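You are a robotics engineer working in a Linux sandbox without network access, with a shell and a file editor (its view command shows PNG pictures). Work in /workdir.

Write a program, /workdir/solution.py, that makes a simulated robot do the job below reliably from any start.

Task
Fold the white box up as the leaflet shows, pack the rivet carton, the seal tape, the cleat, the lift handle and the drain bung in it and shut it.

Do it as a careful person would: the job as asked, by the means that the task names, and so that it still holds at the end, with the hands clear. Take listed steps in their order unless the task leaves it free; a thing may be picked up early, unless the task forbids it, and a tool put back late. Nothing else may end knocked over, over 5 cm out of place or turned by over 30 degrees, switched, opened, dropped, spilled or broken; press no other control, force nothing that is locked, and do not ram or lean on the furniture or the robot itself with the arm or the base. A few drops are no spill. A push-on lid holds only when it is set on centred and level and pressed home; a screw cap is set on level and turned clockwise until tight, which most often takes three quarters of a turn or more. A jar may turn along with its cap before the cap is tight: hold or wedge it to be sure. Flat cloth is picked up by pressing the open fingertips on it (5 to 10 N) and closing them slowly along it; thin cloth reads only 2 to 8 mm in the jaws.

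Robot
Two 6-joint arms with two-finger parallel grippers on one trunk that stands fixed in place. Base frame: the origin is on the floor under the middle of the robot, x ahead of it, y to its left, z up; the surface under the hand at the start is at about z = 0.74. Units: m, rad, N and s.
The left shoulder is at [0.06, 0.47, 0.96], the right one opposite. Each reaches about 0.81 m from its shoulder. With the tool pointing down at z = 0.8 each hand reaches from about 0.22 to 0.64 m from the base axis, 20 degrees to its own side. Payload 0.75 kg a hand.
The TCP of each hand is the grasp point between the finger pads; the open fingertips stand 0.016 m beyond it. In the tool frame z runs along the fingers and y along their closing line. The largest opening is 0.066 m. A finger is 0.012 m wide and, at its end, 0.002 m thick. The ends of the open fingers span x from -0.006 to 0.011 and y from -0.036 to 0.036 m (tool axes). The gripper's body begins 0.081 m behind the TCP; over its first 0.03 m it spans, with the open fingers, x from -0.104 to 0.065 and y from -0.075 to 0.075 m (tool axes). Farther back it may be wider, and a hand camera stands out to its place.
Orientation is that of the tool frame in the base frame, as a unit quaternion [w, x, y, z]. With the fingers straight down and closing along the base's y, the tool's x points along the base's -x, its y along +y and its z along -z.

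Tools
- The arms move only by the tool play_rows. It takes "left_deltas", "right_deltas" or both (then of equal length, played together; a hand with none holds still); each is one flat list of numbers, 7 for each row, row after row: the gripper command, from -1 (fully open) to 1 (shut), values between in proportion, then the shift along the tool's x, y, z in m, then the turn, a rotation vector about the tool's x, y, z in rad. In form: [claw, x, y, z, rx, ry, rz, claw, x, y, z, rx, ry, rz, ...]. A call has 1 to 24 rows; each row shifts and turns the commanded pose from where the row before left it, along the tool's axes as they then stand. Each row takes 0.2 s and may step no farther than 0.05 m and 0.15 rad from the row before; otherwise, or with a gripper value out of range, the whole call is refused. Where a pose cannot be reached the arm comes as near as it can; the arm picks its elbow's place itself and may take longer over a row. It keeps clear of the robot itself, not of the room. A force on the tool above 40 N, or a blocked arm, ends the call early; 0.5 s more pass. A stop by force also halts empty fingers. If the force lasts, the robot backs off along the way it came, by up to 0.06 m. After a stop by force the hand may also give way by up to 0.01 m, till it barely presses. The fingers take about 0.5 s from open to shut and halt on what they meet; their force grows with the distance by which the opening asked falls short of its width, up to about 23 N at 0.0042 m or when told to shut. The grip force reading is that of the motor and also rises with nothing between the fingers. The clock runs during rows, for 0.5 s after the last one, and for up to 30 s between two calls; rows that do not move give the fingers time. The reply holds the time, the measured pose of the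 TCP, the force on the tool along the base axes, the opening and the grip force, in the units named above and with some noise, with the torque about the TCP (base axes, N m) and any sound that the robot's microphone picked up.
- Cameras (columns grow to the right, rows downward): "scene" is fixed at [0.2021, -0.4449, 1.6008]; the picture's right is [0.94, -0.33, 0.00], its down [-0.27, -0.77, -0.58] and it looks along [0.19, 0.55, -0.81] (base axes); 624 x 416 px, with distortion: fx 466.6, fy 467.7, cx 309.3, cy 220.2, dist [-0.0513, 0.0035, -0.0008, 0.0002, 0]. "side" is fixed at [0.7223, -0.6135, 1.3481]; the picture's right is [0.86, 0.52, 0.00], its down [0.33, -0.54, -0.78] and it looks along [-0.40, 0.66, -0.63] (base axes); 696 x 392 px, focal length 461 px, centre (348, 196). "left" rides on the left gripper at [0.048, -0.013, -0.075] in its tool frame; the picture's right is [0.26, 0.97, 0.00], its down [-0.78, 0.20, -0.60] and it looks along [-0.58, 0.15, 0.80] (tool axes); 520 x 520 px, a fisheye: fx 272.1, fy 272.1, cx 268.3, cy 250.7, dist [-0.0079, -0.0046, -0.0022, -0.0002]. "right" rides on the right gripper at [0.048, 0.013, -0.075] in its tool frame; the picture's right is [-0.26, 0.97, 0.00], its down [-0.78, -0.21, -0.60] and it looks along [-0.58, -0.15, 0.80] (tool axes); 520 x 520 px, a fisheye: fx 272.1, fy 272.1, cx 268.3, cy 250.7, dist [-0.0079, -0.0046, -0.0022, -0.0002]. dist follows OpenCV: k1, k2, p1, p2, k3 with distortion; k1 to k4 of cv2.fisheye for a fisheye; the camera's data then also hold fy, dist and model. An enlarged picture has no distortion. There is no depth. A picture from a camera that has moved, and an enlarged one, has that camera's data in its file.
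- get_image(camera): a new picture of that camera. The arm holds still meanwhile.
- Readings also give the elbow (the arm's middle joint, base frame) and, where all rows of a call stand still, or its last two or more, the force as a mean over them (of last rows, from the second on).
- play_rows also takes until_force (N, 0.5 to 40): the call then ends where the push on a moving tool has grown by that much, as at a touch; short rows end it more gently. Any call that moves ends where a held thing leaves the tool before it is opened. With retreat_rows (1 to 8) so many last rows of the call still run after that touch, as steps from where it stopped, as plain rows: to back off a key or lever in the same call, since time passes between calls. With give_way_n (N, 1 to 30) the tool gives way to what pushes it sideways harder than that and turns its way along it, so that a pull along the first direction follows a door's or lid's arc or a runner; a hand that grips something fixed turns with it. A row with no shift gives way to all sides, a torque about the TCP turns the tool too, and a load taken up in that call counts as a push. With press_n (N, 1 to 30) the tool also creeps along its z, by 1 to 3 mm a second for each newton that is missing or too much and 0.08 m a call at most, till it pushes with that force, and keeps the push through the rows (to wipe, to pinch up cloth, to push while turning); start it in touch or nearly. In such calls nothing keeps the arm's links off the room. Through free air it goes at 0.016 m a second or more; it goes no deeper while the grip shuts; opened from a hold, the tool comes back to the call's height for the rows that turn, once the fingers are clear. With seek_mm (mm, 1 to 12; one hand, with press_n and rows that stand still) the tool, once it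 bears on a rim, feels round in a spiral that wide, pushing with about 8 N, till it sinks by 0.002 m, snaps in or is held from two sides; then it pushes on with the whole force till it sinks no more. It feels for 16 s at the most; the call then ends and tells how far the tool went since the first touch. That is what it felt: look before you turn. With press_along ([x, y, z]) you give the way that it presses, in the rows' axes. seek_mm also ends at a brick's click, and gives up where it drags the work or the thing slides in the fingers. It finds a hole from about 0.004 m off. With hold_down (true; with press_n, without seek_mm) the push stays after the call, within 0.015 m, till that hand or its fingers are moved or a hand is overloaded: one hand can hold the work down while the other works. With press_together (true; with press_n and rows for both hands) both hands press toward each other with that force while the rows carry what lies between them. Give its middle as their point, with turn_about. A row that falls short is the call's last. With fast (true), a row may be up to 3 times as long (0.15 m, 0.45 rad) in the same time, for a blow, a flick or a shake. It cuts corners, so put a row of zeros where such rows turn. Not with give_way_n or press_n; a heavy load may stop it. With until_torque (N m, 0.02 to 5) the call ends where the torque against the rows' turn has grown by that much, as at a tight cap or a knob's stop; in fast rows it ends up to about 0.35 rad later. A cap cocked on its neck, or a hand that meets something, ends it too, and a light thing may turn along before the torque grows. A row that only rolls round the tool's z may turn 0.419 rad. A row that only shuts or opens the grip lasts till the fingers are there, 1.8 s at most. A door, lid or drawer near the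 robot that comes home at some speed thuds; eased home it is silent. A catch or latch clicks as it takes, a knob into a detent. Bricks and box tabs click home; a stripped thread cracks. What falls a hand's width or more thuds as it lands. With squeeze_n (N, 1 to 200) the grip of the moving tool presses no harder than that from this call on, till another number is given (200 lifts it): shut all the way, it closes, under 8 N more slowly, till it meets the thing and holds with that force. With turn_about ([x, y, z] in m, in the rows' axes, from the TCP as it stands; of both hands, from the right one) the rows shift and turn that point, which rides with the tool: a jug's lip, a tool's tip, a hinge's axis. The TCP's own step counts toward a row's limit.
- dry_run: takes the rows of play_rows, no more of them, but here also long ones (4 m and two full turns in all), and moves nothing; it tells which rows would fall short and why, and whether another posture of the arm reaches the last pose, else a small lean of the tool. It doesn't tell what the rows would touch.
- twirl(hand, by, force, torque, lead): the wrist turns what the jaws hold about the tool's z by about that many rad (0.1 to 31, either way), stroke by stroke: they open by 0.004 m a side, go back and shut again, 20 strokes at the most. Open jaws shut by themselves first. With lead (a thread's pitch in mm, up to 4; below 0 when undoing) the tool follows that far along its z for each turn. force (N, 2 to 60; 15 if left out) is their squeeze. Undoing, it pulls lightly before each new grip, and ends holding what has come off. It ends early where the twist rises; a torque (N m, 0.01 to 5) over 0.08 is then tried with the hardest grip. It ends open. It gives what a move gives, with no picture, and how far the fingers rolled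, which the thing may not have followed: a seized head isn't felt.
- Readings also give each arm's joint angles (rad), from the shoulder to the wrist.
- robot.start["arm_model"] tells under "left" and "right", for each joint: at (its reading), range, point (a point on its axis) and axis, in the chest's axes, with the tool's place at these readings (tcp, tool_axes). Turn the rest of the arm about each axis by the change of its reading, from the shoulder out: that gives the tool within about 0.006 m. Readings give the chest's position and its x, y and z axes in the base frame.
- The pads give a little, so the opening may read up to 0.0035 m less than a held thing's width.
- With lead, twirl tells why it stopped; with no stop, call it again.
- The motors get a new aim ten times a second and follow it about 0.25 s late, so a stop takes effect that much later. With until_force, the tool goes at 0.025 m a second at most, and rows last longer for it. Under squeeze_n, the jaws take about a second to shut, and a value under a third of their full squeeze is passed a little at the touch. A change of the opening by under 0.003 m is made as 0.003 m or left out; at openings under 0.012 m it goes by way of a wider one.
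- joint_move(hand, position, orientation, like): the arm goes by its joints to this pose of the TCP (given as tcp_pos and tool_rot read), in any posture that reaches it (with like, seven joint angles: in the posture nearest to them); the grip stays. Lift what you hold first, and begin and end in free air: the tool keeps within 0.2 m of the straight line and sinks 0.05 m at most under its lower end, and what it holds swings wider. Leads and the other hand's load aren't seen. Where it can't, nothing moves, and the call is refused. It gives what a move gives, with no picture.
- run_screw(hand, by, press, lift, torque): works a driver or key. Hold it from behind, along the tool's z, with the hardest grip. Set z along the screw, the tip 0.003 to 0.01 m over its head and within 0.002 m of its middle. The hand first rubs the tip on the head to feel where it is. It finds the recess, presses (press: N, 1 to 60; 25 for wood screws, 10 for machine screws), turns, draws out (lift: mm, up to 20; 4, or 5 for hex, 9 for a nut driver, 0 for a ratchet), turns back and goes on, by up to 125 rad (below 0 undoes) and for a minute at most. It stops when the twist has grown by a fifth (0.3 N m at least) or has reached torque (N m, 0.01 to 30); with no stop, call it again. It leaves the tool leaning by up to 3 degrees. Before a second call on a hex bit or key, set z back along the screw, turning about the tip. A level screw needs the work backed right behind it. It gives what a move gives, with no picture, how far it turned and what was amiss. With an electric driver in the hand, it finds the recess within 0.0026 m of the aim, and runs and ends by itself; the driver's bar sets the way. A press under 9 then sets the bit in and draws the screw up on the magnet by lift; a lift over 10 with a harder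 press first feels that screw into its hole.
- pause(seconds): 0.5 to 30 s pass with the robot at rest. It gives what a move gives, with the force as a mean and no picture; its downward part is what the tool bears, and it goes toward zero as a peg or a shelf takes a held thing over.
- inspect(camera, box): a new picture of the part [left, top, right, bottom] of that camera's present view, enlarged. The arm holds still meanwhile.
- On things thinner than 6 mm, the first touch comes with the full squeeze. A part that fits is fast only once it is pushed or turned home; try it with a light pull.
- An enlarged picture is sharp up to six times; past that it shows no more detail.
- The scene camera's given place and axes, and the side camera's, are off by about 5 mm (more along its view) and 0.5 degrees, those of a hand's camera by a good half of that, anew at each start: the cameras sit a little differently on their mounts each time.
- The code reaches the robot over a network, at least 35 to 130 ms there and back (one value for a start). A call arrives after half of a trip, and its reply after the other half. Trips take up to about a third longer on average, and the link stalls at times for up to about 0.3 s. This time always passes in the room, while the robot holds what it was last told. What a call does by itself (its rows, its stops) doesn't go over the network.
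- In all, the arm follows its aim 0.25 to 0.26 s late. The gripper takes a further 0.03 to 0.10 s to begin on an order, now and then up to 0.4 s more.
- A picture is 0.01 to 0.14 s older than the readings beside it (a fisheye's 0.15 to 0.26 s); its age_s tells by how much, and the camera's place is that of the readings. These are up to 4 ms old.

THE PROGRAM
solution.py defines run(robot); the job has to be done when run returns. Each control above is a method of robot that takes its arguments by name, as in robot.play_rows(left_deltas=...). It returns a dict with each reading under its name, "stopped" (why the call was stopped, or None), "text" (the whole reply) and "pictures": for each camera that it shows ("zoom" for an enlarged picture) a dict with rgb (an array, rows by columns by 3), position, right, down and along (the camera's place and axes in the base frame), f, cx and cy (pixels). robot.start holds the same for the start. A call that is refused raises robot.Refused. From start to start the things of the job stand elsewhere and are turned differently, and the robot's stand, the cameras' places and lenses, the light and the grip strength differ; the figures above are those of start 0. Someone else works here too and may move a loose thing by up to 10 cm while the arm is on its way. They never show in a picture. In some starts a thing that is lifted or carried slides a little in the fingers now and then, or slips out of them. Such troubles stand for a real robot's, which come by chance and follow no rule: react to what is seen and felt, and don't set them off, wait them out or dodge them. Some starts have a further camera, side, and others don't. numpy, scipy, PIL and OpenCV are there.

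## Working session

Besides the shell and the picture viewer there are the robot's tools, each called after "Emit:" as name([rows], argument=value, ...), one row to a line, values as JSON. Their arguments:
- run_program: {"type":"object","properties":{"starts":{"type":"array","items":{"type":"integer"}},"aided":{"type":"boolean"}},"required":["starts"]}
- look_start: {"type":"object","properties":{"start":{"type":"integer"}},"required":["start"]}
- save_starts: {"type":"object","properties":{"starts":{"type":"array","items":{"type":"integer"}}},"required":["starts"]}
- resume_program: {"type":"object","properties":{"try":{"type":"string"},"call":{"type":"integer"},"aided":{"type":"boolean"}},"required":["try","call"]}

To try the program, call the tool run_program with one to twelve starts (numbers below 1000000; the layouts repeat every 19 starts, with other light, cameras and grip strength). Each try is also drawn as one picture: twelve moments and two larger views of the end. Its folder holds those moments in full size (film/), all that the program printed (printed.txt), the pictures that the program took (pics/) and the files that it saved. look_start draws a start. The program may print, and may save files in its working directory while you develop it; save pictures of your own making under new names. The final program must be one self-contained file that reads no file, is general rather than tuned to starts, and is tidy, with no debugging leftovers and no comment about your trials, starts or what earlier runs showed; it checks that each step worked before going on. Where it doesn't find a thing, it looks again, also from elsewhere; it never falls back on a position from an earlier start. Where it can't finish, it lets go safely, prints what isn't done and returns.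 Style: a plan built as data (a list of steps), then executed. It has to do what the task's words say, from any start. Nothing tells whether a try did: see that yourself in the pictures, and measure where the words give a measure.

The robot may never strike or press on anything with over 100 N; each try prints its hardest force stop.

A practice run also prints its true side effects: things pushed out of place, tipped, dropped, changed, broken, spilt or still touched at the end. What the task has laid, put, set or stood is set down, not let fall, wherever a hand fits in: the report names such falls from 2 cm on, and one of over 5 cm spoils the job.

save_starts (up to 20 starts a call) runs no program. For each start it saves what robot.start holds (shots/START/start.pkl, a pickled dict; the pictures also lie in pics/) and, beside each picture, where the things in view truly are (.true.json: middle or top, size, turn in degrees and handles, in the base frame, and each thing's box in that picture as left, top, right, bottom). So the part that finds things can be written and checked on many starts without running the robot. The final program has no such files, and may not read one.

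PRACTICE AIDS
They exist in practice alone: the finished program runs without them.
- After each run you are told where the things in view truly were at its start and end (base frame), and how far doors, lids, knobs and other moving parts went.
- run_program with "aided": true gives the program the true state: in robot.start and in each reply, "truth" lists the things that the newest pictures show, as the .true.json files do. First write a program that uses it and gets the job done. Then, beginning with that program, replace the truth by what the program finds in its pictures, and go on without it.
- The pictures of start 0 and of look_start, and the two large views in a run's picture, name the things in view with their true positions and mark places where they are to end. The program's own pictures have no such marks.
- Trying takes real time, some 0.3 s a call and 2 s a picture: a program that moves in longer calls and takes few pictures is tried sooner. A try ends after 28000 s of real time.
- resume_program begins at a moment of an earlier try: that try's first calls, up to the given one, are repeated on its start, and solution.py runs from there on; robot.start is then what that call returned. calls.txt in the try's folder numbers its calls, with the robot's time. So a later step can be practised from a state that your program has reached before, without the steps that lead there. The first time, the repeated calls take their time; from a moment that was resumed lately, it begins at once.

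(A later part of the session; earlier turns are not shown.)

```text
Done: fold the far wing
Done: crease the far wing
Done: fold the near wing
Done: crease the near wing
Done: fold the flap
Done: bring the tray near the things
Done: pack the rivet carton
Done: pack the seal tape
Done: pack the cleat
Done: pack the lift handle
Done: pack the drain bung
Done: shut the lid
Done: take the hands away

start 307: the program ran to its end; ended at 973 s after 523 calls; force stops 0; side effects: none; picture: runs/101_start307/film.png
truly, at the start (base frame, m): white box middle [0.336, 0.142, 0.741], turned 24.0 degrees; rivet carton middle [0.4, -0.235, 0.75], turned 0.0 degrees; white box inside top [0.336, 0.144, 0.743], turned 24.0 degrees; seal tape middle [0.334, -0.148, 0.749], turned 163.0 degrees; cleat middle [0.498, -0.054, 0.749], turned -15.0 degrees; lift handle middle [0.548, -0.193, 0.75], turned 118.0 degrees; drain bung middle [0.45, -0.172, 0.75], turned -18.0 degrees; cube relay middle [0.48, -0.305, 0.758], turned -85.0 degrees; voltmeter middle [0.405, -0.295, 0.754], turned -86.0 degrees; power outlet barrel middle [0.405, -0.37, 0.76], turned -90.0 degrees; cube relay middle [0.48, -0.371, 0.758], turned -93.0 degrees; lamp rocker middle [0.32, -0.28, 0.759], turned -87.0 degrees; lamp rocker middle [0.32, -0.336, 0.759], turned -94.0 degrees; lamp rocker middle [0.32, -0.392, 0.759], turned -88.0 degrees; main switch grip middle [0.405, -0.438, 0.756], turned -96.0 degrees; white box front wall middle [0.378, 0.05, 0.741], turned to -0.0 degrees (shut 90.0, open 0.0)
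truly, at the end (base frame, m): white box middle [0.331, 0.071, 0.741], turned -2.0 degrees; rivet carton middle [0.36, 0.071, 0.753], turned -92.0 degrees; white box inside top [0.331, 0.072, 0.743], turned -2.0 degrees; seal tape middle [0.308, 0.047, 0.752], turned 42.0 degrees; cleat middle [0.268, 0.075, 0.752], turned -93.0 degrees; lift handle middle [0.398, 0.07, 0.753], turned -92.0 degrees; drain bung middle [0.312, 0.099, 0.753], turned 88.0 degrees; lamp rocker middle [0.32, -0.392, 0.759], turned -88.0 degrees; horn rocker middle [0.32, -0.448, 0.759], turned -92.0 degrees; lamp rocker middle [0.32, -0.336, 0.759], turned -94.0 degrees; lamp rocker middle [0.32, -0.28, 0.759], turned -87.0 degrees; power outlet barrel middle [0.405, -0.37, 0.76], turned -90.0 degrees; main switch grip middle [0.405, -0.438, 0.756], turned -96.0 degrees; voltmeter middle [0.4, -0.312, 0.754], turned -93.0 degrees; cube relay middle [0.48, -0.371, 0.758], turned -93.0 degrees; cube relay middle [0.48, -0.305, 0.758], turned -85.0 degrees
truly, parts that move: white box front wall turns from 90 (shut) to 0 (open) degrees: -0 at the start, -2.7 to 91 on the way, 89.4 at the end; white box lid flap turns from 90 (shut) to 0 (open) degrees: 0 at the start, -13.3 to 117.1 on the way, 85.9 at the end; white box lid turns from 90 (shut) to 0 (open) degrees: 0 at the start, -8.9 to 93.8 on the way, 93.8 at the end; white box back wall turns from 90 (shut) to 0 (open) degrees: -0 at the start, -1.1 to 90.5 on the way, 87.5 at the end; white box right back ear turns from 90 (shut) to 0 (open) degrees: 0 at the start, -45.7 to 154 on the way, 90.1 at the end; white box right side turns from 90 (shut) to 0 (open) degrees: 0 at the start, 0 to 153.4 on the way, 89.9 at the end; white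 box right lid wing turns from 90 (shut) to 0 (open) degrees: 0 at the start, 0 to 163.8 on the way, 93 at the end; white box left back ear turns from 90 (shut) to 0 (open) degrees: 0 at the start, -26.1 to 154.8 on the way, 86.2 at the end
Done: find the blank and the things
Done: fold the far side up
Done: fold the near side up
Done: fold the near back ear in
Done: fold the far back ear in
Done: fold the far front ear in
Done: fold the near front ear in
Done: raise the front wall
Done: roll the inner wall over
Done: press the tabs home
Done: lift the lid off the table
Done: fold the far wing
Done: crease the far wing
Done: fold the near wing
Done: crease the near wing
Done: fold the flap
Done: bring the tray near the things
Done: pack the rivet carton
Done: pack the seal tape
Done: pack the cleat
Done: pack the lift handle
Done: pack the drain bung
Done: shut the lid
Done: take the hands away

start 308: the program ran to its end; ended at 1106 s after 588 calls; force stops 0; side effects: none; picture: runs/101_start308/film.png
truly, at the start (base frame, m): white box middle [0.484, 0.214, 0.741], turned 4.0 degrees; rivet carton middle [0.32, -0.048, 0.75], turned 129.0 degrees; white box inside top [0.484, 0.215, 0.743], turned 4.0 degrees; seal tape middle [0.55, -0.033, 0.749], turned 18.0 degrees; cleat middle [0.442, -0.042, 0.749], turned 28.0 degrees; lift handle middle [0.537, -0.129, 0.75], turned 99.0 degrees; drain bung middle [0.435, -0.125, 0.75], turned -22.0 degrees; lamp rocker middle [0.37, -0.23, 0.759], turned -87.0 degrees; white box left side middle [0.358, 0.205, 0.741], turned to 0.0 degrees (shut 90.0, open 0.0); white box left front ear middle [0.365, 0.103, 0.741], turned to -0.0 degrees (shut 90.0, open 0.0); lamp rocker middle [0.37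, -0.286, 0.759], turned -94.0 degrees; voltmeter middle [0.455, -0.245, 0.754], turned -86.0 degrees; white box left back ear middle [0.352, 0.306, 0.741], turned to 0.0 degrees (shut 90.0, open 0.0); lamp rocker middle [0.37, -0.342, 0.759], turned -88.0 degrees; white box front wall middle [0.491, 0.112, 0.741], turned to -0.0 degrees (shut 90.0, open 0.0); power outlet barrel middle [0.455, -0.32, 0.76], turned -90.0 degrees
truly, at the end (base frame, m): white box middle [0.344, 0.132, 0.741], turned -3.0 degrees; rivet carton middle [0.373, 0.134, 0.753], turned 87.0 degrees; white box inside top [0.344, 0.134, 0.743], turned -3.0 degrees; seal tape middle [0.323, 0.107, 0.752], turned 63.0 degrees; cleat middle [0.279, 0.134, 0.752], turned 87.0 degrees; lift handle middle [0.411, 0.13, 0.753], turned 87.0 degrees; drain bung middle [0.325, 0.164, 0.753], turned 87.0 degrees; horn rocker middle [0.37, -0.398, 0.759], turned -92.0 degrees; lamp rocker middle [0.37, -0.342, 0.759], turned -88.0 degrees; lamp rocker middle [0.37, -0.286, 0.759], turned -94.0 degrees; main switch grip middle [0.455, -0.388, 0.756], turned -96.0 degrees; lamp rocker middle [0.37, -0.23, 0.759], turned -87.0 degrees; power outlet barrel middle [0.455, -0.32, 0.76], turned -90.0 degrees; white box left back ear middle [0.274, 0.21, 0.766], turned to 89.4 degrees (shut 90.0, open 0.0); white box back wall middle [0.348, 0.21, 0.766], turned to 87.6 degrees (shut 90.0, open 0.0); voltmeter middle [0.455, -0.245, 0.754], turned -86.0 degrees
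truly, parts that move: white box left side turns from 90 (shut) to 0 (open) degrees: 0 at the start, 0 to 150.1 on the way, 89.1 at the end; white box left front ear turns from 90 (shut) to 0 (open) degrees: -0 at the start, -33.7 to 153.4 on the way, 89.6 at the end; white box left back ear turns from 90 (shut) to 0 (open) degrees: 0 at the start, -34.1 to 155 on the way, 89.4 at the end; white box front wall turns from 90 (shut) to 0 (open) degrees: -0 at the start, -2.2 to 90.6 on the way, 89.4 at the end; white box left lid wing turns from 90 (shut) to 0 (open) degrees: 0 at the start, 0 to 166 on the way, 94.9 at the end; white box back wall turns from 90 (shut) to 0 (open) degrees: -0 at the start, -1 to 90.5 on the way, 87.6 at the end; white box lid turns from 90 (shut) to 0 (open) degrees: 0 at the start, -6.5 to 94.5 on the way, 94.5 at the end; white box right back ear turns from 90 (shut) to 0 (open) degrees: 0 at the start, -25.3 to 154.5 on the way, 90.1 at the end
Done: find the blank and the things
Done: fold the far side up
Done: fold the near side up
Done: fold the near back ear in
Done: fold the far back ear in
Done: fold the far front ear in
Done: fold the near front ear in
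Done: raise the front wall
Done: roll the inner wall over
Done: press the tabs home
Done: lift the lid off the table
Done: fold the far wing
Done: crease the far wing
Done: fold the near wing
Done: crease the near wing (attempt 2)
Done: fold the flap
Done: bring the tray near the things
Done: pack the rivet carton
Done: pack the seal tape
Done: pack the cleat
Done: pack the lift handle
Done: pack the drain bung
Done: shut the lid
Done: take the hands away

start 309: the program ran to its end; ended at 994 s after 540 calls; force stops 0; side effects: none; picture: runs/101_start309/film.png
truly, at the start (base frame, m): white box middle [0.388, 0.142, 0.741], turned -21.0 degrees; rivet carton middle [0.361, -0.146, 0.75], turned 108.0 degrees; white box inside top [0.389, 0.144, 0.743], turned -21.0 degrees; seal tape middle [0.649, -0.194, 0.749], turned -98.0 degrees; cleat middle [0.51, -0.297, 0.749], turned 33.0 degrees; lift handle middle [0.499, -0.057, 0.75], turned 178.0 degrees; drain bung middle [0.538, -0.183, 0.75], turned 31.0 degrees; white box front wall middle [0.352, 0.048, 0.741], turned to -0.0 degrees (shut 90.0, open 0.0); white box wall top middle [0.342, 0.022, 0.741], turned to -0.0 degrees (shut 90.0, open 0.0); white box inner wall middle [0.333, -0.004, 0.741], turned to -0.0 degrees (shut 90.0, open 0.0); white box left front ear middle [0.234, 0.091, 0.741], turned to -0.0 degrees (shut 90.0, open 0.0); white box left side middle [0.27, 0.187, 0.741], turned to 0.0 degrees (shut 90.0, open 0.0); white box right front ear middle [0.47, 0.002, 0.741], turned to -0.0 degrees (shut 90.0, open 0.0); white box right side middle [0.506, 0.098, 0.741], turned to 0.0 degrees (shut 90.0, open 0.0); white box back wall middle [0.424, 0.237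, 0.741], turned to -0.0 degrees (shut 90.0, open 0.0); white box left back ear middle [0.305, 0.281, 0.741], turned to 0.0 degrees (shut 90.0, open 0.0)
truly, at the end (base frame, m): white box middle [0.364, 0.066, 0.741], turned -12.0 degrees; rivet carton middle [0.396, 0.056, 0.753], turned 77.0 degrees; white box inside top [0.365, 0.068, 0.743], turned -12.0 degrees; seal tape middle [0.337, 0.043, 0.752], turned -32.0 degrees; cleat middle [0.303, 0.079, 0.752], turned 79.0 degrees; lift handle middle [0.432, 0.05, 0.753], turned -101.0 degrees; drain bung middle [0.349, 0.108, 0.753], turned 78.0 degrees; lamp rocker middle [0.42, -0.38, 0.759], turned -87.0 degrees; lamp rocker middle [0.42, -0.436, 0.759], turned -94.0 degrees; lamp rocker middle [0.42, -0.492, 0.759], turned -88.0 degrees; horn rocker middle [0.42, -0.548, 0.759], turned -92.0 degrees; voltmeter middle [0.505, -0.395, 0.754], turned -86.0 degrees; power outlet barrel middle [0.505, -0.47, 0.76], turned -90.0 degrees; main switch grip middle [0.505, -0.538, 0.756], turned -96.0 degrees; white box left back ear middle [0.308, 0.154, 0.766], turned to 89.4 degrees (shut 90.0, open 0.0); cube relay middle [0.58, -0.405, 0.758], turned -85.0 degrees
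truly, parts that move: white box front wall turns from 90 (shut) to 0 (open) degrees: -0 at the start, -1.4 to 91 on the way, 89.4 at the end; white box wall top turns from 90 (shut) to 0 (open) degrees: -0 at the start, -0 to 97.4 on the way, 87.8 at the end; white box inner wall turns from 90 (shut) to 0 (open) degrees: -0 at the start, -0 to 109.8 on the way, 91.3 at the end; white box left front ear turns from 90 (shut) to 0 (open) degrees: -0 at the start, -26.1 to 153.8 on the way, 89.6 at the end; white box left side turns from 90 (shut) to 0 (open) degrees: 0 at the start, 0 to 147.5 on the way, 90.1 at the end; white box right front ear turns from 90 (shut) to 0 (open) degrees: -0 at the start, -22.8 to 152 on the way, 89.6 at the end; white box right side turns from 90 (shut) to 0 (open) degrees: 0 at the start, 0 to 146.4 on the way, 89.8 at the end; white box back wall turns from 90 (shut) to 0 (open) degrees: -0 at the start, -1 to 90.5 on the way, 87.5 at the end
Done: find the blank and the things
Done: fold the far side up
Done: fold the near side up
Done: fold the near back ear in
Done: fold the far back ear in
Done: fold the far front ear in
Done: fold the near front ear in
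Done: raise the front wall
Done: roll the inner wall over
Done: press the tabs home
Done: lift the lid off the table
Done: fold the far wing
Done: crease the far wing
Done: fold the near wing
Done: crease the near wing
Done: fold the flap
Done: bring the tray near the things
Done: pack the rivet carton
Done: pack the seal tape
Done: pack the cleat
Done: pack the lift handle
Done: pack the drain bung
Done: shut the lid
Done: take the hands away

start 310: the program ran to its end; ended at 962 s after 515 calls; force stops 0; side effects: none; picture: runs/101_start310/film.png
truly, at the start (base frame, m): white box middle [0.401, 0.099, 0.741], turned 8.0 degrees; rivet carton middle [0.508, -0.193, 0.75], turned 93.0 degrees; white box inside top [0.401, 0.1, 0.743], turned 8.0 degrees; seal tape middle [0.632, -0.188, 0.749], turned -16.0 degrees; cleat middle [0.434, -0.168, 0.749], turned -54.0 degrees; lift handle middle [0.326, -0.335, 0.75], turned -167.0 degrees; drain bung middle [0.341, -0.163, 0.75], turned -19.0 degrees; lamp rocker middle [0.37, -0.43, 0.759], turned -87.0 degrees; voltmeter middle [0.455, -0.445, 0.754], turned -86.0 degrees; lamp rocker middle [0.37, -0.486, 0.759], turned -94.0 degrees; cube relay middle [0.53, -0.455, 0.758], turned -85.0 degrees; power outlet barrel middle [0.455, -0.52, 0.76], turned -90.0 degrees; lamp rocker middle [0.37, -0.542, 0.759], turned -88.0 degrees; cube relay middle [0.53, -0.521, 0.758], turned -93.0 degrees; white box left side middle [0.276, 0.082, 0.741], turned to 0.0 degrees (shut 90.0, open 0.0); white box left front ear middle [0.29, -0.02, 0.741], turned to -0.0 degrees (shut 90.0, open 0.0)
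truly, at the end (base frame, m): white box middle [0.363, 0.078, 0.741], turned -9.0 degrees; white box inside top [0.364, 0.08, 0.743], turned -9.0 degrees; cleat middle [0.3, 0.086, 0.752], turned -98.0 degrees; drain bung middle [0.347, 0.11, 0.753], turned 82.0 degrees; lamp rocker middle [0.37, -0.43, 0.759], turned -87.0 degrees; lamp rocker middle [0.37, -0.486, 0.759], turned -94.0 degrees; lamp rocker middle [0.37, -0.542, 0.759], turned -88.0 degrees; voltmeter middle [0.455, -0.445, 0.754], turned -86.0 degrees; power outlet barrel middle [0.455, -0.52, 0.76], turned -90.0 degrees; horn rocker middle [0.37, -0.598, 0.759], turned -92.0 degrees; cube relay middle [0.53, -0.455, 0.758], turned -85.0 degrees; main switch grip middle [0.455, -0.588, 0.756], turned -96.0 degrees; white box left back ear middle [0.301, 0.162, 0.766], turned to 89.4 degrees (shut 90.0, open 0.0); cube relay middle [0.53, -0.521, 0.758], turned -93.0 degrees; white box back wall middle [0.375, 0.155, 0.766], turned to 87.5 degrees (shut 90.0, open 0.0); white box left lid wing middle [0.27, 0.097, 0.771], turned to 94.1 degrees (shut 90.0, open 0.0)
truly, parts that move: white box left side turns from 90 (shut) to 0 (open) degrees: 0 at the start, 0 to 150.9 on the way, 90.1 at the end; white box left front ear turns from 90 (shut) to 0 (open) degrees: -0 at the start, -36.4 to 154.3 on the way, 89.6 at the end; white box lid flap turns from 90 (shut) to 0 (open) degrees: 0 at the start, -10.8 to 117.7 on the way, 86.6 at the end; white box left lid wing turns from 90 (shut) to 0 (open) degrees: 0 at the start, 0 to 165 on the way, 94.1 at the end; white box lid turns from 90 (shut) to 0 (open) degrees: 0 at the start, -7.6 to 93 on the way, 93 at the end; white box back wall turns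 from 90 (shut) to 0 (open) degrees: -0 at the start, -1.6 to 90.5 on the way, 87.5 at the end; white box right back ear turns from 90 (shut) to 0 (open) degrees: 0 at the start, -31.7 to 154.4 on the way, 90.1 at the end; white box left back ear turns from 90 (shut) to 0 (open) degrees: 0 at the start, -36.8 to 154.9 on the way, 89.4 at the end
Done: find the blank and the things
Done: fold the far side up
Done: fold the near side up
Done: fold the near back ear in
Done: fold the far back ear in
Done: fold the far front ear in
Done: fold the near front ear in
Done: raise the front wall
Done: roll the inner wall over
Done: press the tabs home
Done: lift the lid off the table
Done: fold the far wing
Done: crease the far wing
Done: fold the near wing
Done: crease the near wing
Done: fold the flap
Done: bring the tray near the things
Done: pack the rivet carton
Done: pack the seal tape
Done: pack the cleat
Done: pack the lift handle
Done: pack the drain bung
Done: shut the lid
Done: take the hands away

start 311: the program ran to its end; ended at 928 s after 502 calls; force stops 0; side effects: none; picture: runs/101_start311/film.png
truly, at the start (base frame, m): white box middle [0.354, 0.163, 0.741], turned 20.0 degrees; rivet carton middle [0.525, -0.121, 0.75], turned 4.0 degrees; white box inside top [0.353, 0.165, 0.743], turned 20.0 degrees; seal tape middle [0.54, -0.244, 0.749], turned -53.0 degrees; cleat middle [0.602, -0.03, 0.749], turned 145.0 degrees; lift handle middle [0.435, -0.082, 0.75], turned -31.0 degrees; drain bung middle [0.323, -0.115, 0.75], turned 19.0 degrees; white box front wall middle [0.388, 0.068, 0.741], turned to -0.0 degrees (shut 90.0, open 0.0); white box left side middle [0.235, 0.121, 0.741], turned to 0.0 degrees (shut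 90.0, open 0.0); white box wall top middle [0.397, 0.042, 0.741], turned to -0.0 degrees (shut 90.0, open 0.0); white box left front ear middle [0.269, 0.025, 0.741], turned to -0.0 degrees (shut 90.0, open 0.0); white box inner wall middle [0.406, 0.016, 0.741], turned to -0.0 degrees (shut 90.0, open 0.0); white box back wall middle [0.32, 0.259, 0.741], turned to -0.0 degrees (shut 90.0, open 0.0); white box right side middle [0.472, 0.206, 0.741], turned to 0.0 degrees (shut 90.0, open 0.0); white box left back ear middle [0.201, 0.216, 0.741], turned to 0.0 degrees (shut 90.0, open 0.0); white box right front ear middle [0.507, 0.109, 0.741], turned to -0.0 degrees (shut 90.0, open 0.0)
truly, at the end (base frame, m): white box middle [0.349, 0.078, 0.741], turned -7.0 degrees; rivet carton middle [0.379, 0.077, 0.753], turned 83.0 degrees; white box inside top [0.35, 0.08, 0.743], turned -7.0 degrees; seal tape middle [0.327, 0.059, 0.752], turned -23.0 degrees; cleat middle [0.288, 0.083, 0.752], turned -97.0 degrees; lift handle middle [0.418, 0.067, 0.753], turned -97.0 degrees; drain bung middle [0.331, 0.112, 0.753], turned 82.0 degrees; lamp rocker middle [0.37, -0.386, 0.759], turned -94.0 degrees; lamp rocker middle [0.37, -0.442, 0.759], turned -88.0 degrees; lamp rocker middle [0.37, -0.33, 0.759], turned -87.0 degrees; horn rocker middle [0.37, -0.498, 0.759], turned -92.0 degrees; power outlet barrel middle [0.455, -0.42, 0.76], turned -90.0 degrees; voltmeter middle [0.455, -0.345, 0.754], turned -86.0 degrees; main switch grip middle [0.455, -0.488, 0.756], turned -96.0 degrees; cube relay middle [0.53, -0.421, 0.758], turned -93.0 degrees; cube relay middle [0.53, -0.355, 0.758], turned -85.0 degrees
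truly, parts that move: white box front wall turns from 90 (shut) to 0 (open) degrees: -0 at the start, -2.8 to 90.5 on the way, 89.4 at the end; white box left side turns from 90 (shut) to 0 (open) degrees: 0 at the start, 0 to 149.9 on the way, 89.8 at the end; white box wall top turns from 90 (shut) to 0 (open) degrees: -0 at the start, -0.1 to 97.5 on the way, 92.1 at the end; white box left front ear turns from 90 (shut) to 0 (open) degrees: -0 at the start, -32.8 to 153.2 on the way, 89.6 at the end; white box inner wall turns from 90 (shut) to 0 (open) degrees: -0 at the start, -0 to 110.8 on the way, 87 at the end; white box back wall turns from 90 (shut) to 0 (open) degrees: -0 at the start, -1.1 to 90.5 on the way, 87.5 at the end; white box right side turns from 90 (shut) to 0 (open) degrees: 0 at the start, 0 to 152.1 on the way, 90 at the end; white box left back ear turns from 90 (shut) to 0 (open) degrees: 0 at the start, -33.2 to 155.5 on the way, 86.6 at the end
Done: find the blank and the things
Done: fold the far side up
Done: fold the near side up
Done: fold the near back ear in
Done: fold the far back ear in
Done: fold the far front ear in
Done: fold the near front ear in
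Done: raise the front wall
Done: roll the inner wall over
Done: press the tabs home
Done: lift the lid off the table
Done: fold the far wing
Done: crease the far wing
Done: fold the near wing
Done: crease the near wing
Done: fold the flap
Done: bring the tray near the things
Done: pack the rivet carton
Done: pack the seal tape
Done: pack the cleat
Done: pack the lift handle
Done: pack the drain bung
Done: shut the lid
Done: take the hands away

start 312: the program ran to its end; ended at 1237 s after 674 calls; force stops 0; side effects: none; picture: runs/101_start312/film.png
truly, at the start (base frame, m): white box middle [0.414, 0.066, 0.741], turned -7.0 degrees; rivet carton middle [0.511, -0.313, 0.75], turned 100.0 degrees; white box inside top [0.415, 0.068, 0.743], turned -7.0 degrees; seal tape middle [0.512, -0.201, 0.749], turned 89.0 degrees; cleat middle [0.635, -0.118, 0.749], turned 175.0 degrees; lift handle middle [0.582, -0.198, 0.75], turned 102.0 degrees; drain bung middle [0.42, -0.189, 0.75], turned 17.0 degrees; white box left side middle [0.289, 0.081, 0.741], turned to 0.0 degrees (shut 90.0, open 0.0); lamp rocker middle [0.37, -0.38, 0.759], turned -87.0 degrees; white box inner wall middle [0.396, -0.089, 0.741], turned to -0.0 degrees (shut 90.0, open 0.0); white box left front ear middle [0.277, -0.021, 0.741], turned to -0.0 degrees (shut 90.0, open 0.0); white box front wall middle [0.402, -0.034, 0.741], turned to -0.0 degrees (shut 90.0, open 0.0); white box wall top middle [0.399, -0.062, 0.741], turned to -0.0 degrees (shut 90.0, open 0.0); white box left back ear middle [0.301, 0.181, 0.741], turned to 0.0 degrees (shut 90.0, open 0.0); white box back wall middle [0.426, 0.167, 0.741], turned to -0.0 degrees (shut 90.0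, open 0.0); voltmeter middle [0.455, -0.395, 0.754], turned -86.0 degrees
truly, at the end (base frame, m): white box middle [0.341, 0.184, 0.741], turned -9.0 degrees; rivet carton middle [0.372, 0.175, 0.753], turned 80.0 degrees; white box inside top [0.341, 0.185, 0.743], turned -9.0 degrees; seal tape middle [0.32, 0.165, 0.752], turned -167.0 degrees; cleat middle [0.275, 0.19, 0.752], turned 81.0 degrees; lift handle middle [0.407, 0.174, 0.753], turned -99.0 degrees; drain bung middle [0.324, 0.218, 0.753], turned 80.0 degrees; lamp rocker middle [0.37, -0.38, 0.759], turned -87.0 degrees; lamp rocker middle [0.37, -0.436, 0.759], turned -94.0 degrees; lamp rocker middle [0.37, -0.492, 0.759], turned -88.0 degrees; white box left back ear middle [0.279, 0.268, 0.766], turned to 89.4 degrees (shut 90.0, open 0.0); horn rocker middle [0.37, -0.548, 0.759], turned -92.0 degrees; voltmeter middle [0.455, -0.395, 0.754], turned -86.0 degrees; white box back wall middle [0.353, 0.26, 0.766], turned to 87.6 degrees (shut 90.0, open 0.0); power outlet barrel middle [0.455, -0.47, 0.76], turned -90.0 degrees; white box lid middle [0.342, 0.191, 0.788], turned to 94.7 degrees (shut 90.0, open 0.0)
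truly, parts that move: white box left side turns from 90 (shut) to 0 (open) degrees: 0 at the start, 0 to 147.2 on the way, 89.3 at the end; white box inner wall turns from 90 (shut) to 0 (open) degrees: -0 at the start, -0 to 110.5 on the way, 88 at the end; white box left front ear turns from 90 (shut) to 0 (open) degrees: -0 at the start, -24.8 to 152.9 on the way, 89.6 at the end; white box front wall turns from 90 (shut) to 0 (open) degrees: -0 at the start, -2.5 to 90.8 on the way, 89.4 at the end; white box wall top turns from 90 (shut) to 0 (open) degrees: -0 at the start, -0.1 to 97.3 on the way, 91.2 at the end; white box left back ear turns from 90 (shut) to 0 (open) degrees: 0 at the start, -25.1 to 155 on the way, 89.4 at the end; white box back wall turns from 90 (shut) to 0 (open) degrees: -0 at the start, -1.1 to 90.5 on the way, 87.6 at the end; white box left lid wing turns from 90 (shut) to 0 (open) degrees: 0 at the start, 0 to 172 on the way, 93.3 at the end
Done: find the blank and the things
Done: fold the far side up
Done: fold the near side up
Done: fold the near back ear in
Done: fold the far back ear in
Done: fold the far front ear in
Done: fold the near front ear in
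Done: raise the front wall
Done: roll the inner wall over
Done: press the tabs home
Done: lift the lid off the table
Done: fold the far wing
Done: crease the far wing
Done: fold the near wing
Done: crease the near wing
Done: fold the flap
Done: bring the tray near the things
Done: pack the rivet carton
Done: pack the seal tape
Done: pack the cleat (attempt 4)
Done: pack the lift handle
Done: pack the drain bung
Done: shut the lid
Done: take the hands away

start 313: the program ran to its end; ended at 1061 s after 607 calls; force stops 0; side effects: none; picture: runs/101_start313/film.png
truly, at the start (base frame, m): white box middle [0.275, 0.279, 0.741], turned -27.0 degrees; rivet carton middle [0.364, -0.12, 0.75], turned 20.0 degrees; white box inside top [0.276, 0.28, 0.743], turned -27.0 degrees; seal tape middle [0.525, -0.033, 0.749], turned 166.0 degrees; cleat middle [0.623, 0.073, 0.749], turned -3.0 degrees; lift handle middle [0.476, 0.068, 0.75], turned 15.0 degrees; drain bung middle [0.353, 0.027, 0.75], turned 4.0 degrees; white box right back ear middle [0.433, 0.312, 0.741], turned to 0.0 degrees (shut 90.0, open 0.0); white box back wall middle [0.321, 0.369, 0.741], turned to -0.0 degrees (shut 90.0, open 0.0); white box right lid wing middle [0.469, 0.405, 0.741], turned to 0.0 degrees (shut 90.0, open 0.0); white box lid middle [0.364, 0.455, 0.741], turned to 0.0 degrees (shut 90.0, open 0.0); leaflet middle [0.635, 0.401, 0.873], turned -97.0 degrees; white box right side middle [0.388, 0.222, 0.741], turned to 0.0 degrees (shut 90.0, open 0.0); lamp rocker middle [0.32, -0.18, 0.759], turned -87.0 degrees; white box lid flap middle [0.405, 0.536, 0.741], turned to 0.0 degrees (shut 90.0, open 0.0); lamp rocker middle [0.32, -0.236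, 0.759], turned -94.0 degrees
truly, at the end (base frame, m): white box middle [0.35, 0.215, 0.741], turned 6.0 degrees; rivet carton middle [0.379, 0.221, 0.753], turned -82.0 degrees; white box inside top [0.35, 0.216, 0.743], turned 6.0 degrees; seal tape middle [0.338, 0.192, 0.752], turned -161.0 degrees; cleat middle [0.284, 0.206, 0.752], turned 96.0 degrees; lift handle middle [0.417, 0.218, 0.753], turned -83.0 degrees; drain bung middle [0.325, 0.244, 0.753], turned 97.0 degrees; horn rocker middle [0.32, -0.348, 0.759], turned -92.0 degrees; lamp rocker middle [0.32, -0.292, 0.759], turned -88.0 degrees; main switch grip middle [0.405, -0.338, 0.756], turned -96.0 degrees; white box left back ear middle [0.268, 0.279, 0.766], turned to 89.4 degrees (shut 90.0, open 0.0); lamp rocker middle [0.32, -0.236, 0.759], turned -94.0 degrees; white box back wall middle [0.341, 0.292, 0.766], turned to 87.5 degrees (shut 90.0, open 0.0); power outlet barrel middle [0.405, -0.27, 0.76], turned -90.0 degrees; white box lid middle [0.349, 0.222, 0.79], turned to 93.2 degrees (shut 90.0, open 0.0); white box right back ear middle [0.415, 0.296, 0.766], turned to 89.4 degrees (shut 90.0, open 0.0)
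truly, parts that move: white box right back ear turns from 90 (shut) to 0 (open) degrees: 0 at the start, -41.4 to 152.3 on the way, 89.4 at the end; white box back wall turns from 90 (shut) to 0 (open) degrees: -0 at the start, -1.1 to 90.5 on the way, 87.5 at the end; white box right lid wing turns from 90 (shut) to 0 (open) degrees: 0 at the start, -0.1 to 164.9 on the way, 93.9 at the end; white box lid turns from 90 (shut) to 0 (open) degrees: 0 at the start, -7.9 to 93.2 on the way, 93.2 at the end; white box right side turns from 90 (shut) to 0 (open) degrees: 0 at the start, 0 to 152.1 on the way, 89.8 at the end; white box lid flap turns from 90 (shut) to 0 (open) degrees: 0 at the start, -12.3 to 117.6 on the way, 86.4 at the end; white box left back ear turns from 90 (shut) to 0 (open) degrees: 0 at the start, -47.4 to 154.2 on the way, 89.4 at the end; white box left lid wing turns from 90 (shut) to 0 (open) degrees: 0 at the start, 0 to 165 on the way, 94.7 at the end
Done: find the blank and the things
Done: fold the far side up
Done: fold the near side up
Done: fold the near back ear in
Done: fold the far back ear in
Done: fold the far front ear in
Done: fold the near front ear in
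Done: raise the front wall
Done: roll the inner wall over
Done: press the tabs home
Done: lift the lid off the table
Done: fold the far wing
Done: crease the far wing
Done: fold the near wing
Done: crease the near wing
Done: fold the flap
Done: bring the tray near the things
Done: pack the rivet carton
Done: pack the seal tape
Done: pack the cleat
Done: pack the lift handle
Done: pack the drain bung
Done: shut the lid
Done: take the hands away
```

View /workdir/runs/101_start305/film.png

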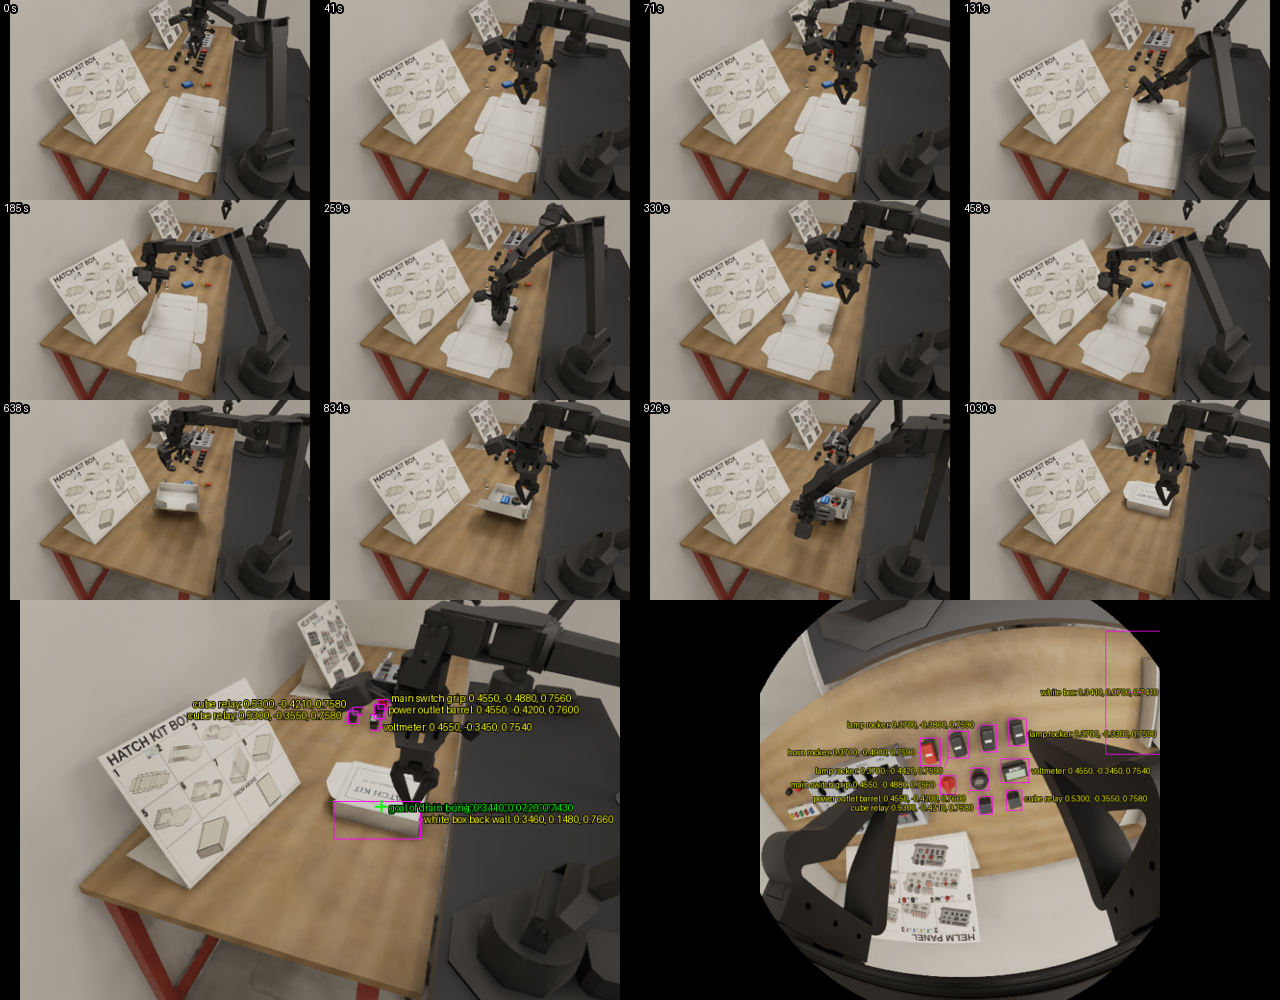

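```bash
cd /workdir && cp solution.py /tmp/solution_101.py && cp -r dev /tmp/dev_ctx14a && cat dev/job.py | sed -n 1,330p
```

```text
# ---------------------------------------------------------------- the job
PARK = {"left": Goal([0.26, 0.42, 1.05], DOWN, OPEN), "right": Goal([0.27, -0.40, 1.03], DOWN, OPEN)}
ROLLED = {"front": 90, "top": 81, "inner": 99}
# Where the hands look from: place, lean, its heading, the camera's side. First round the blank, then over the table.
ROUND_BLANK = {
    "left": [((0, 0.10, 0.20), 0, 0, 180), ((0, 0.12, 0.15), 30, -60, 110), ((0.04, 0.04, 0.14), 30, 20, 120),
             ((0, 0, 0.14), 10, -45, 60), ((-0.05, 0.04, 0.14), 30, -140, 100), ((0, -0.02, 0.18), 10, 120, 220)],
    "right": [((0, -0.24, 0.20), 5, 90, 230), ((0, -0.16, 0.14), 35, 70, 270), ((0.05, -0.20, 0.13), 35, 10, 240),
              ((0, -0.12, 0.13), 50, 70, 150), ((-0.05, -0.18, 0.13), 35, 140, 300), ((0, -0.24, 0.12), 10, 60, 280)]}
OVER_TABLE = {
    "left": [((0.46, 0.08, 0.17), 10, -45, 140)],
    "right": [((0.47, -0.08, 0.17), 15, 45, 100), ((0.55, -0.20, 0.17), 10, 30, 190), ((0.35, -0.22, 0.17), 0, 0, 180)]}


class Job:
    def __init__(self, robot):
        self.rig, self.box, self.taken_at, self.attempt = Rig(robot), None, {}, 0
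        self.things = {entry[0]: Thing(*entry) for entry in THINGS}

    # ------------------------------------------------------------ looking
    def tour(self, hand, stations, origin=(0, 0)):
        views = []
        for place, tilt, heading, side in stations:
            goal = Goal(np.add([*origin, TABLE], place), aim(lean(tilt, heading), x=level(side)), OPEN)
            self.rig.move(speed=0.2, rest=2, **{hand: self.rig.way(hand, self.rig.goal[hand], goal)})
            views.append(self.rig.look(hand))
            self.rig.learn_trim(hand)
        return views

    def survey(self):
        """Find the blank, calibrate arms and cameras on it, and find what else is on the table."""
        rig = self.rig
        rig.move(speed=0.2, **PARK)
        fixed, own = [rig.look(name) for name in rig.lenses if name not in HANDS], []
        rough = find_blank(fixed + [View(rig.robot.start["pictures"]["left"], "left")], [0.4, 0.1], 0.3,
                           np.radians(np.arange(-180, 180, 5)))[1]
        for h, farthest in zip(HANDS, (0.25, 0.16)):
            origin = np.clip(rough.t[:2, 3], (0.34, 0.05), (0.40, farthest))
            views = self.tour(h, ROUND_BLANK[h], origin) + self.tour(h, OVER_TABLE[h])
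            rig.cal.mount[h] = find_mount(views, rig.cal.mount[h])
            rig.move(speed=0.2, **{h: PARK[h]})
            own += views
        box, used = rig.cal.add(fixed + own, rough)
        require(min(map(used.count, HANDS)) >= 3, "the blank was not seen well")
        for view in own:
            rig.place(view)
        self.box, overhead = box, Overhead(own)
        self.note_things(overhead)
        rig.ground.survey(overhead, box, self.loose_things())

    def loose_things(self, but=None):
        return [t for t in self.things.values() if t.t is not None and t is not but]

    def note_things(self, overhead):
        for thing in self.things.values():
            score, t = thing.find(overhead, (0.48, -0.12), 0.3)
            thing.t = t if score > SEEN else None
            note_thing(thing, score, t)

    def pictures(self, hands, margin):
        balls = box_balls(self.box)[:, :3]
        middle = (balls.min(0) + balls.max(0)) / 2
        radius = np.linalg.norm(balls - middle, axis=1).max() + margin
        return [self.rig.look(name) if name in HANDS else self.rig.look(name, middle, radius)
                for name in self.rig.lenses if name in hands or name not in HANDS]

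    def watch(self, *hands, shift=0.012, loose=None):
        """Fit the box to new pictures from the fixed cameras and these hands."""
        box, views = self.box.copy(), self.pictures(hands, shift)
        matched, sought = locate(box, views, shift, loose or {})
        compare(box, views, matched, sought, loose)
        require(matched.sum() > max(60, 0.3 * sought.sum()), "the box is not seen where it should be")
        self.box = box

    def find_box(self, creases):
        """Look for the box with both hands, from one side after another."""
        loose = {name: (-30 if "ear" in name else -4, 100) for name in creases}
        for heading in (0, 50, -50):
            x, y = np.clip(self.box.t[:2, 3], (0.3, 0.05), (0.42, 0.3))
            self.tour("left", [((x, y + 0.1, 0.25), 15, -60, 150 + heading)])
            self.tour("right", [((x, y - 0.22, 0.2), 30, 70, 250 + heading)])
            with contextlib.suppress(Trouble):
                return self.watch(*HANDS, shift=0.13, loose=loose)
        raise Trouble("the box was not found")

    # ------------------------------------------------------------ small moves
    def local(self, hand):
        """The fingertips in the box's axes (mm)."""
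        return (self.rig.tip(hand)[:3, 3] - [*self.box.t[:2, 3], TABLE]) @ rz(self.box.yaw) * 1000

    def go(self, hand, goal, above=0.0):
        """Travel to a place in free air; the other hand gives way if it is idle."""
        rig, other = self.rig, self.rig.goal[OTHER[hand]]
        if other.gap > 0.02 and not other.push.any() and rig.rooms(**rig.goal | {hand: goal})["the other arm"] < 0.02:
            rig.travel(OTHER[hand], PARK[OTHER[hand]], box_balls(self.box))
        rig.travel(hand, goal.but(UP * above, push=(0, 0, 0)), box_balls(self.box))

    def go_alone(self, hand, goal):
        self.park(OTHER[hand])
        self.go(hand, goal)

    def park(self, *hands):
        for h in hands or HANDS:
            if np.linalg.norm(self.rig.goal[h].p - PARK[h].p) > 0.01:
                self.go(h, PARK[h])

    def press(self, **goals):
        for h, goal in goals.items():
            self.go(h, goal, 0.012)
            self.rig.settle(h, 0.002, tries=2)
        self.rig.move(speed=0.04, **goals)

    def hold(self, goal):
        if np.linalg.norm(goal.p - self.rig.goal["right"].p) > 0.012:
            self.press(right=goal)

    def lift(self, *hands, by=0.05):
        self.rig.move(rest=1, **{h: [self.rig.here(h), self.rig.here(h).but(UP * by)] for h in hands})

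    def take(self, hand, goal, gap, thick=BOARD):
        """Come in with open jaws and shut them on board of that thickness."""
        self.rig.move(speed=0.07, **{hand: goal.but(gap=gap)})
        require(np.linalg.norm(self.rig.miss(hand)) < 0.009, "the fingers met something")
        self.rig.settle(hand, 0.002, tries=2)
        self.rig.move(rest=2, **{hand: goal})
        require(0.3 * thick < self.rig.gap(hand) < thick + 0.003, "the fingers missed the board")

    def let_go(self, hand, gap, back=0.04):
        rig = self.rig
        here = rig.here(hand).but(gap=gap)
        rig.move(rest=1, **{hand: [here] * 3 + [rig.past_deck(hand, backed(here, k * back)) for k in (0.5, 1)]})

    def hold_tray(self):
        if np.linalg.norm(wall_grip(self.box).p - self.rig.goal["right"].p) > 0.02:
            self.go("right", backed(wall_grip(self.box), 0.055, 0.04))
            self.watch("right")
            self.take("right", wall_grip(self.box), 0.04, 3 * BOARD)
            self.rig.move(right=self.rig.goal["right"].but(push=-4 * UP))

    def leave_tray(self):
        if np.linalg.norm(wall_grip(self.box).p - self.rig.goal["right"].p) < 0.02:
            self.let_go("right", 0.03, 0.06)

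    # ------------------------------------------------------------ making room
    def best_place(self, paths, things, rising, needed, wanted=0.006):
        """The place for the box, near where it lies, that leaves most room."""
        rig, now = self.rig, np.array([*self.box.t[:2, 3], self.box.yaw])
        states = [self.box] + [self.box.copy({rising: angle}) for angle in (20, 40) if rising]
        shape = np.unique(np.vstack([box_balls(box.put(0, 0, 0), 0.015) for box in states]), axis=0)

        def merit(p, least):
            cost, balls = 0.012 * np.linalg.norm((p - now) * [1, 1, 0.15]), shape.copy()
            balls[:, :2] = shape[:, :2] @ rz(p[2])[:2, :2].T + p[:2]
            clear = min(rig.ground.room(balls), off_deck(balls))
            room = wanted if p is now else min(wanted, clear - 0.003, 5 * clear)
            if rising:
                room = min(room, off_deck(balls) - 0.009)
            for thing in things:
                room = min(room, 0.2 * (cdist(balls[:, :2], thing.t[None, :2, 3]).min() - 0.06))
            for path in paths(self.box.put(*p)) if room - cost > least else ():
                room = min(room, rig.room(**path)) if room - cost > least else room
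            return room - cost

        stay = merit(now, -1)
        best = max(stay + 0.002, needed), now
        if stay < 0.001:
            grid = list(itertools.product(np.arange(0.30, 0.47, 0.03), np.arange(0.06, 0.31, 0.04), (-0.4, -0.2, 0, 0.2)))
            steps = np.array(list(itertools.product((-1, 0, 1), repeat=3))) * [0.01, 0.014, 0.07]
            for k in range(3):
                for p in best[1] + steps / k if k else np.array(grid):
                    best = max(best, (merit(p, best[0]), p), key=first)
            note_place(stay, best, paths)
        return self.box.put(*best[1])

    def make_room(self, paths, things=(), rising=None, needed=-1):
        """Bring the box to where there is room for the hands' paths, for taking these things and for a rising panel."""
        for attempt in range(7):
            step = difference(self.best_place(paths, things, rising, needed).t, self.box.t)
            length = np.linalg.norm(step * [1, 1, 1, 0, 0, 0.15])
            if length < 0.008:
                return
            way = [self.box.put(*(self.box.t[:2, 3] + k * step[:2]), self.box.yaw + k * step[5]) for k in np.linspace(0, 1, 6)]
            sides = [s for s in SIDES if self.box[SIDES[s]] > 75]
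            self.leave_tray()
            self.drag(way, sides) if sides else self.slide(way, length, 5 + 1.5 * attempt)

    def slide(self, way, length, force):
        """Slide the flat blank with both hands pressing on it, as far as they have room; it follows them only in part."""
        rig = self.rig
        for count in (6, 4, 3):
            pads = {h: rig.roomiest({h: [pad(box, h, u, v, tilt, skew) for box in way[:count]]} for v in vs for skew in (0, -20, 20)
                                    for tilt in (20, 32, 44) for u in (0, -60, 70))[h]
                    for h, vs in zip(HANDS, ((150, 40), (-155, -100)))}
            if rig.room(**pads) > -0.002:
                break
        self.press(**{h: pads[h][0] for h in HANDS})
        for h in HANDS:
            rig.learn_fingers(h)
        print("   fingers", *[round(rig.cal.fingers[h][2, 3] * 1000, 1) for h in HANDS])
        drag = {h: force * unit(pads[h][-1].p - pads[h][0].p) for h in HANDS}
        rig.move(speed=0.14, **{h: [g.but(0.08 * (g.p - pads[h][0].p), push=g.push + drag[h]) for g in pads[h][1:]] for h in HANDS})
        self.box = way[count // 2]
        self.lift(*HANDS, by=0.08)
        self.watch(*HANDS, shift=0.025 + 0.55 * length)

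    def drag(self, way, sides):
        """Move the box by one of its upright sides."""
        self.park("right")
        paths = ([side_grip(box, s, tilt).but(gap=0.034) for box in way] for tilt in (0, 20) for s in sides)
        path = self.rig.roomiest({"left": [backed(p[0], 0.05)] + p + [backed(p[-1], 0.05)]} for p in paths)["left"]
        self.go("left", path[0])
        self.take("left", path[1].but(gap=0), 0.034)
        self.rig.move(left=[g.but(UP * 0.001, gap=0) for g in path[1:-1]])
        self.box = way[-1]
        self.let_go("left", 0.034, 0.09)
        self.watch("left", shift=0.025)

    # ------------------------------------------------------------ folding
    def fold_side(self, s):
        if self.box[SIDES[s]] < 3:
            self.start_side(s)
        if self.box[SIDES[s]] < 14:
            self.wedge_side(s)
        if self.box[SIDES[s]] < 82:
            self.raise_side(s)

    def start_side(self, s):
        """Pinch the side's front ear by its edges and roll it up, so that the side stays off the table."""
        rig, name = self.rig, SIDES[s]
        self.make_room(lambda box: [{"left": [ear_pinch(box, s, 105, -166, 50, 0)] + ear_roll(box, s, (25, 48))},
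                                    side_hands(box, s)], rising=name)
        self.park("right")
        self.go("left", ear_pinch(self.box, s, 105, -166, 50, 0), 0.014)
        self.watch("left")
        box, slit = self.box, (102.3, 103.4, 101.2)[self.attempt % 3]
        rig.move(speed=0.03, left=ear_pinch(box, s, 105, -164, 50, 0))
        rig.creep("left", [ear_pinch(box, s, slit, v, 50, 0) for v in (-158, -153, -149, -145, -141, -136, -130)])
        rig.move(speed=0.03, left=ear_pinch(box, s, slit, -129.5, 50))
        show("notch", "left")
        rig.move(speed=0.06, rest=3, left=[ear_pinch(box, s, 104).but(gap=0.028)] * 2 + ear_roll(box, s, [5], 8)
                 + ear_roll(box, s, (12, 24, 36, 48), 17))
        show("roll", "left"), peek(r=0, cams=["left"])
        rig.move(speed=0.06, rest=1, left=ear_roll(box, s, [38], 10) + ear_roll(box, s, [28])
                 + [ear_roll(box, s, [22])[0].but(gap=0.048)])
        self.box[name] = 20
        self.go("left", side_push(self.box, s, 20, 20), 0.05)
        self.watch("left", shift=0.045, loose={name: (0, 40)})
        require(self.box[name] > 1, "the side did not come off the table")

    def wedge_side(self, s):
        """Bend the side up far enough for an upright finger to push it."""
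        rig, name, start = self.rig, SIDES[s], self.box[SIDES[s]]
        self.make_room(lambda box: [{"left": [side_wedge(box, s, start, 8), side_wedge(box, s, 50)], "right": front_pins(box)[0]}])
        box = self.box
        self.press(left=side_wedge(box, s, start, 8, 0, -2), right=front_pins(box)[0])
        rig.move(speed=0.03, rest=3, left=[side_wedge(box, s, start, 0, 9, -2)]
                 + [side_wedge(box, s, a, 0, 10, 4) for a in np.linspace(start, 52, 5)])
        show("wedge"), peek(r=0, cams=["left"])
        rig.move(left=[side_wedge(box, s, 25), side_wedge(box, s, 25, 25)])
        self.box[name] = 22
        self.lift("left")
        self.watch("left", shift=0.025, loose={name: (0, 40)})
        require(self.box[name] > 12, "the side did not bend up")

    def raise_side(self, s):
        """Push the side over, well past upright, so that it springs back to upright."""
        rig, name, start = self.rig, SIDES[s], min(self.box[SIDES[s]], 80)
        self.make_room(lambda box: [side_hands(box, s)], rising=name)
        self.go("left", side_push(self.box, s, start, 12), 0.04)
        self.hold(front_pins(self.box)[0])
        rig.move(speed=0.07, left=[side_push(self.box, s, start, 12)]
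                 + [side_push(self.box, s, a) for a in np.linspace(start, 155, 10)])
        for angle in range(159, 176, 4):
            u, _, z = self.local("left")
            if np.degrees(np.arctan2(z - 3.3, abs(u) - 68.5)) < 147:
                rig.move(rest=2, left=side_push(self.box, s, angle))
        rig.wait(2)
        show("over", "left"), peek()
        rig.move(speed=0.08, left=[side_push(self.box, s, a, 4) for a in (125, 105, 86)] + [side_push(self.box, s, 70, 10)])
        self.box[name] = 87
        self.lift("left", by=0.07)
        self.watch("left", loose={name: (10, 120), ear_name(s, -1): (-50, 10), ear_name(s, 1): (-50, 10)})
        require(self.box[name] > 80, "the side does not stay up")

    def fold_ear(self, s, end):
        rig, name = self.rig, ear_name(s, end)

        def hands(box):
            path = ear_turn(box, s, end, np.linspace(box[name], 155, 10))
            return rig.roomiest({"left": [path[0].but(gap=0.036)] + path, "right": goal} for goal in front_pins(box))

        if self.box[name] < 75:
            self.make_room(lambda box: [hands(box)])
            self.hold(hands(self.box)["right"])
            opened, *path = hands(self.box)["left"]
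            self.go("left", opened, 0.035)
            self.take("left", path[0], 0.036)
            rig.move(speed=0.07, rest=12, left=path)
            rig.move(speed=0.07, left=ear_turn(self.box, s, end, (140, 120, 105, 90)))
            self.box[name] = 88
            self.let_go("left", 0.025, 0.07)
            self.watch("left", loose={name: (-30, 120)})
        require(self.box[name] > 70, "the ear does not stay in")

    def raise_front(self):
        """Lift the box by a side, get a finger under the front wall, press the floor down and push the wall up."""
        rig = self.rig
        if self.box["front"] < 40:
            self.make_room(lambda box: [{"left": side_grip(box, 1), "right": wall_lift(box, 25, 64, -17)},
                                        {"left": floor_pin(box), "right": [wall_lift(box, a) for a in (25, 60, 100)]}])
            side = side_grip(self.box, 1)
            self.park("right")
            self.go("left", backed(side, 0.05, 0.034))
            self.take("left", side, 0.034)
            self.go("right", wall_lift(self.box, 25, 64, -17))
            rig.move(left=side.but(UP * 0.06))
            rig.move(right=[wall_lift(self.box, 25, 30, -17), wall_lift(self.box, 25)])
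            rig.move(left=side.but(UP * 0.02))
            self.let_go("left", 0.03, 0.05)
            self.press(left=floor_pin(self.box))
            self.box = self.box.copy({"front": 16, "top": 8, "inner": 6})
            self.watch("left", shift=0.03, loose={"front": (0, 40)})
            require(self.box["front"] > 8, "the finger is not under the front wall")
            rig.move(speed=0.06, rest=18, right=[wall_lift(self.box, a) for a in range(30, 101, 10)])
            rig.move(right=[wall_lift(self.box, a) for a in range(90, 20, -15)] + [wall_lift(self.box, 25, 50, 15)])
            self.box = self.box.copy({"front": 52, "top": 0, "inner": 0})
            self.lift("left", by=0.08)
            self.watch("left", loose={"front": (0, 90)})
```

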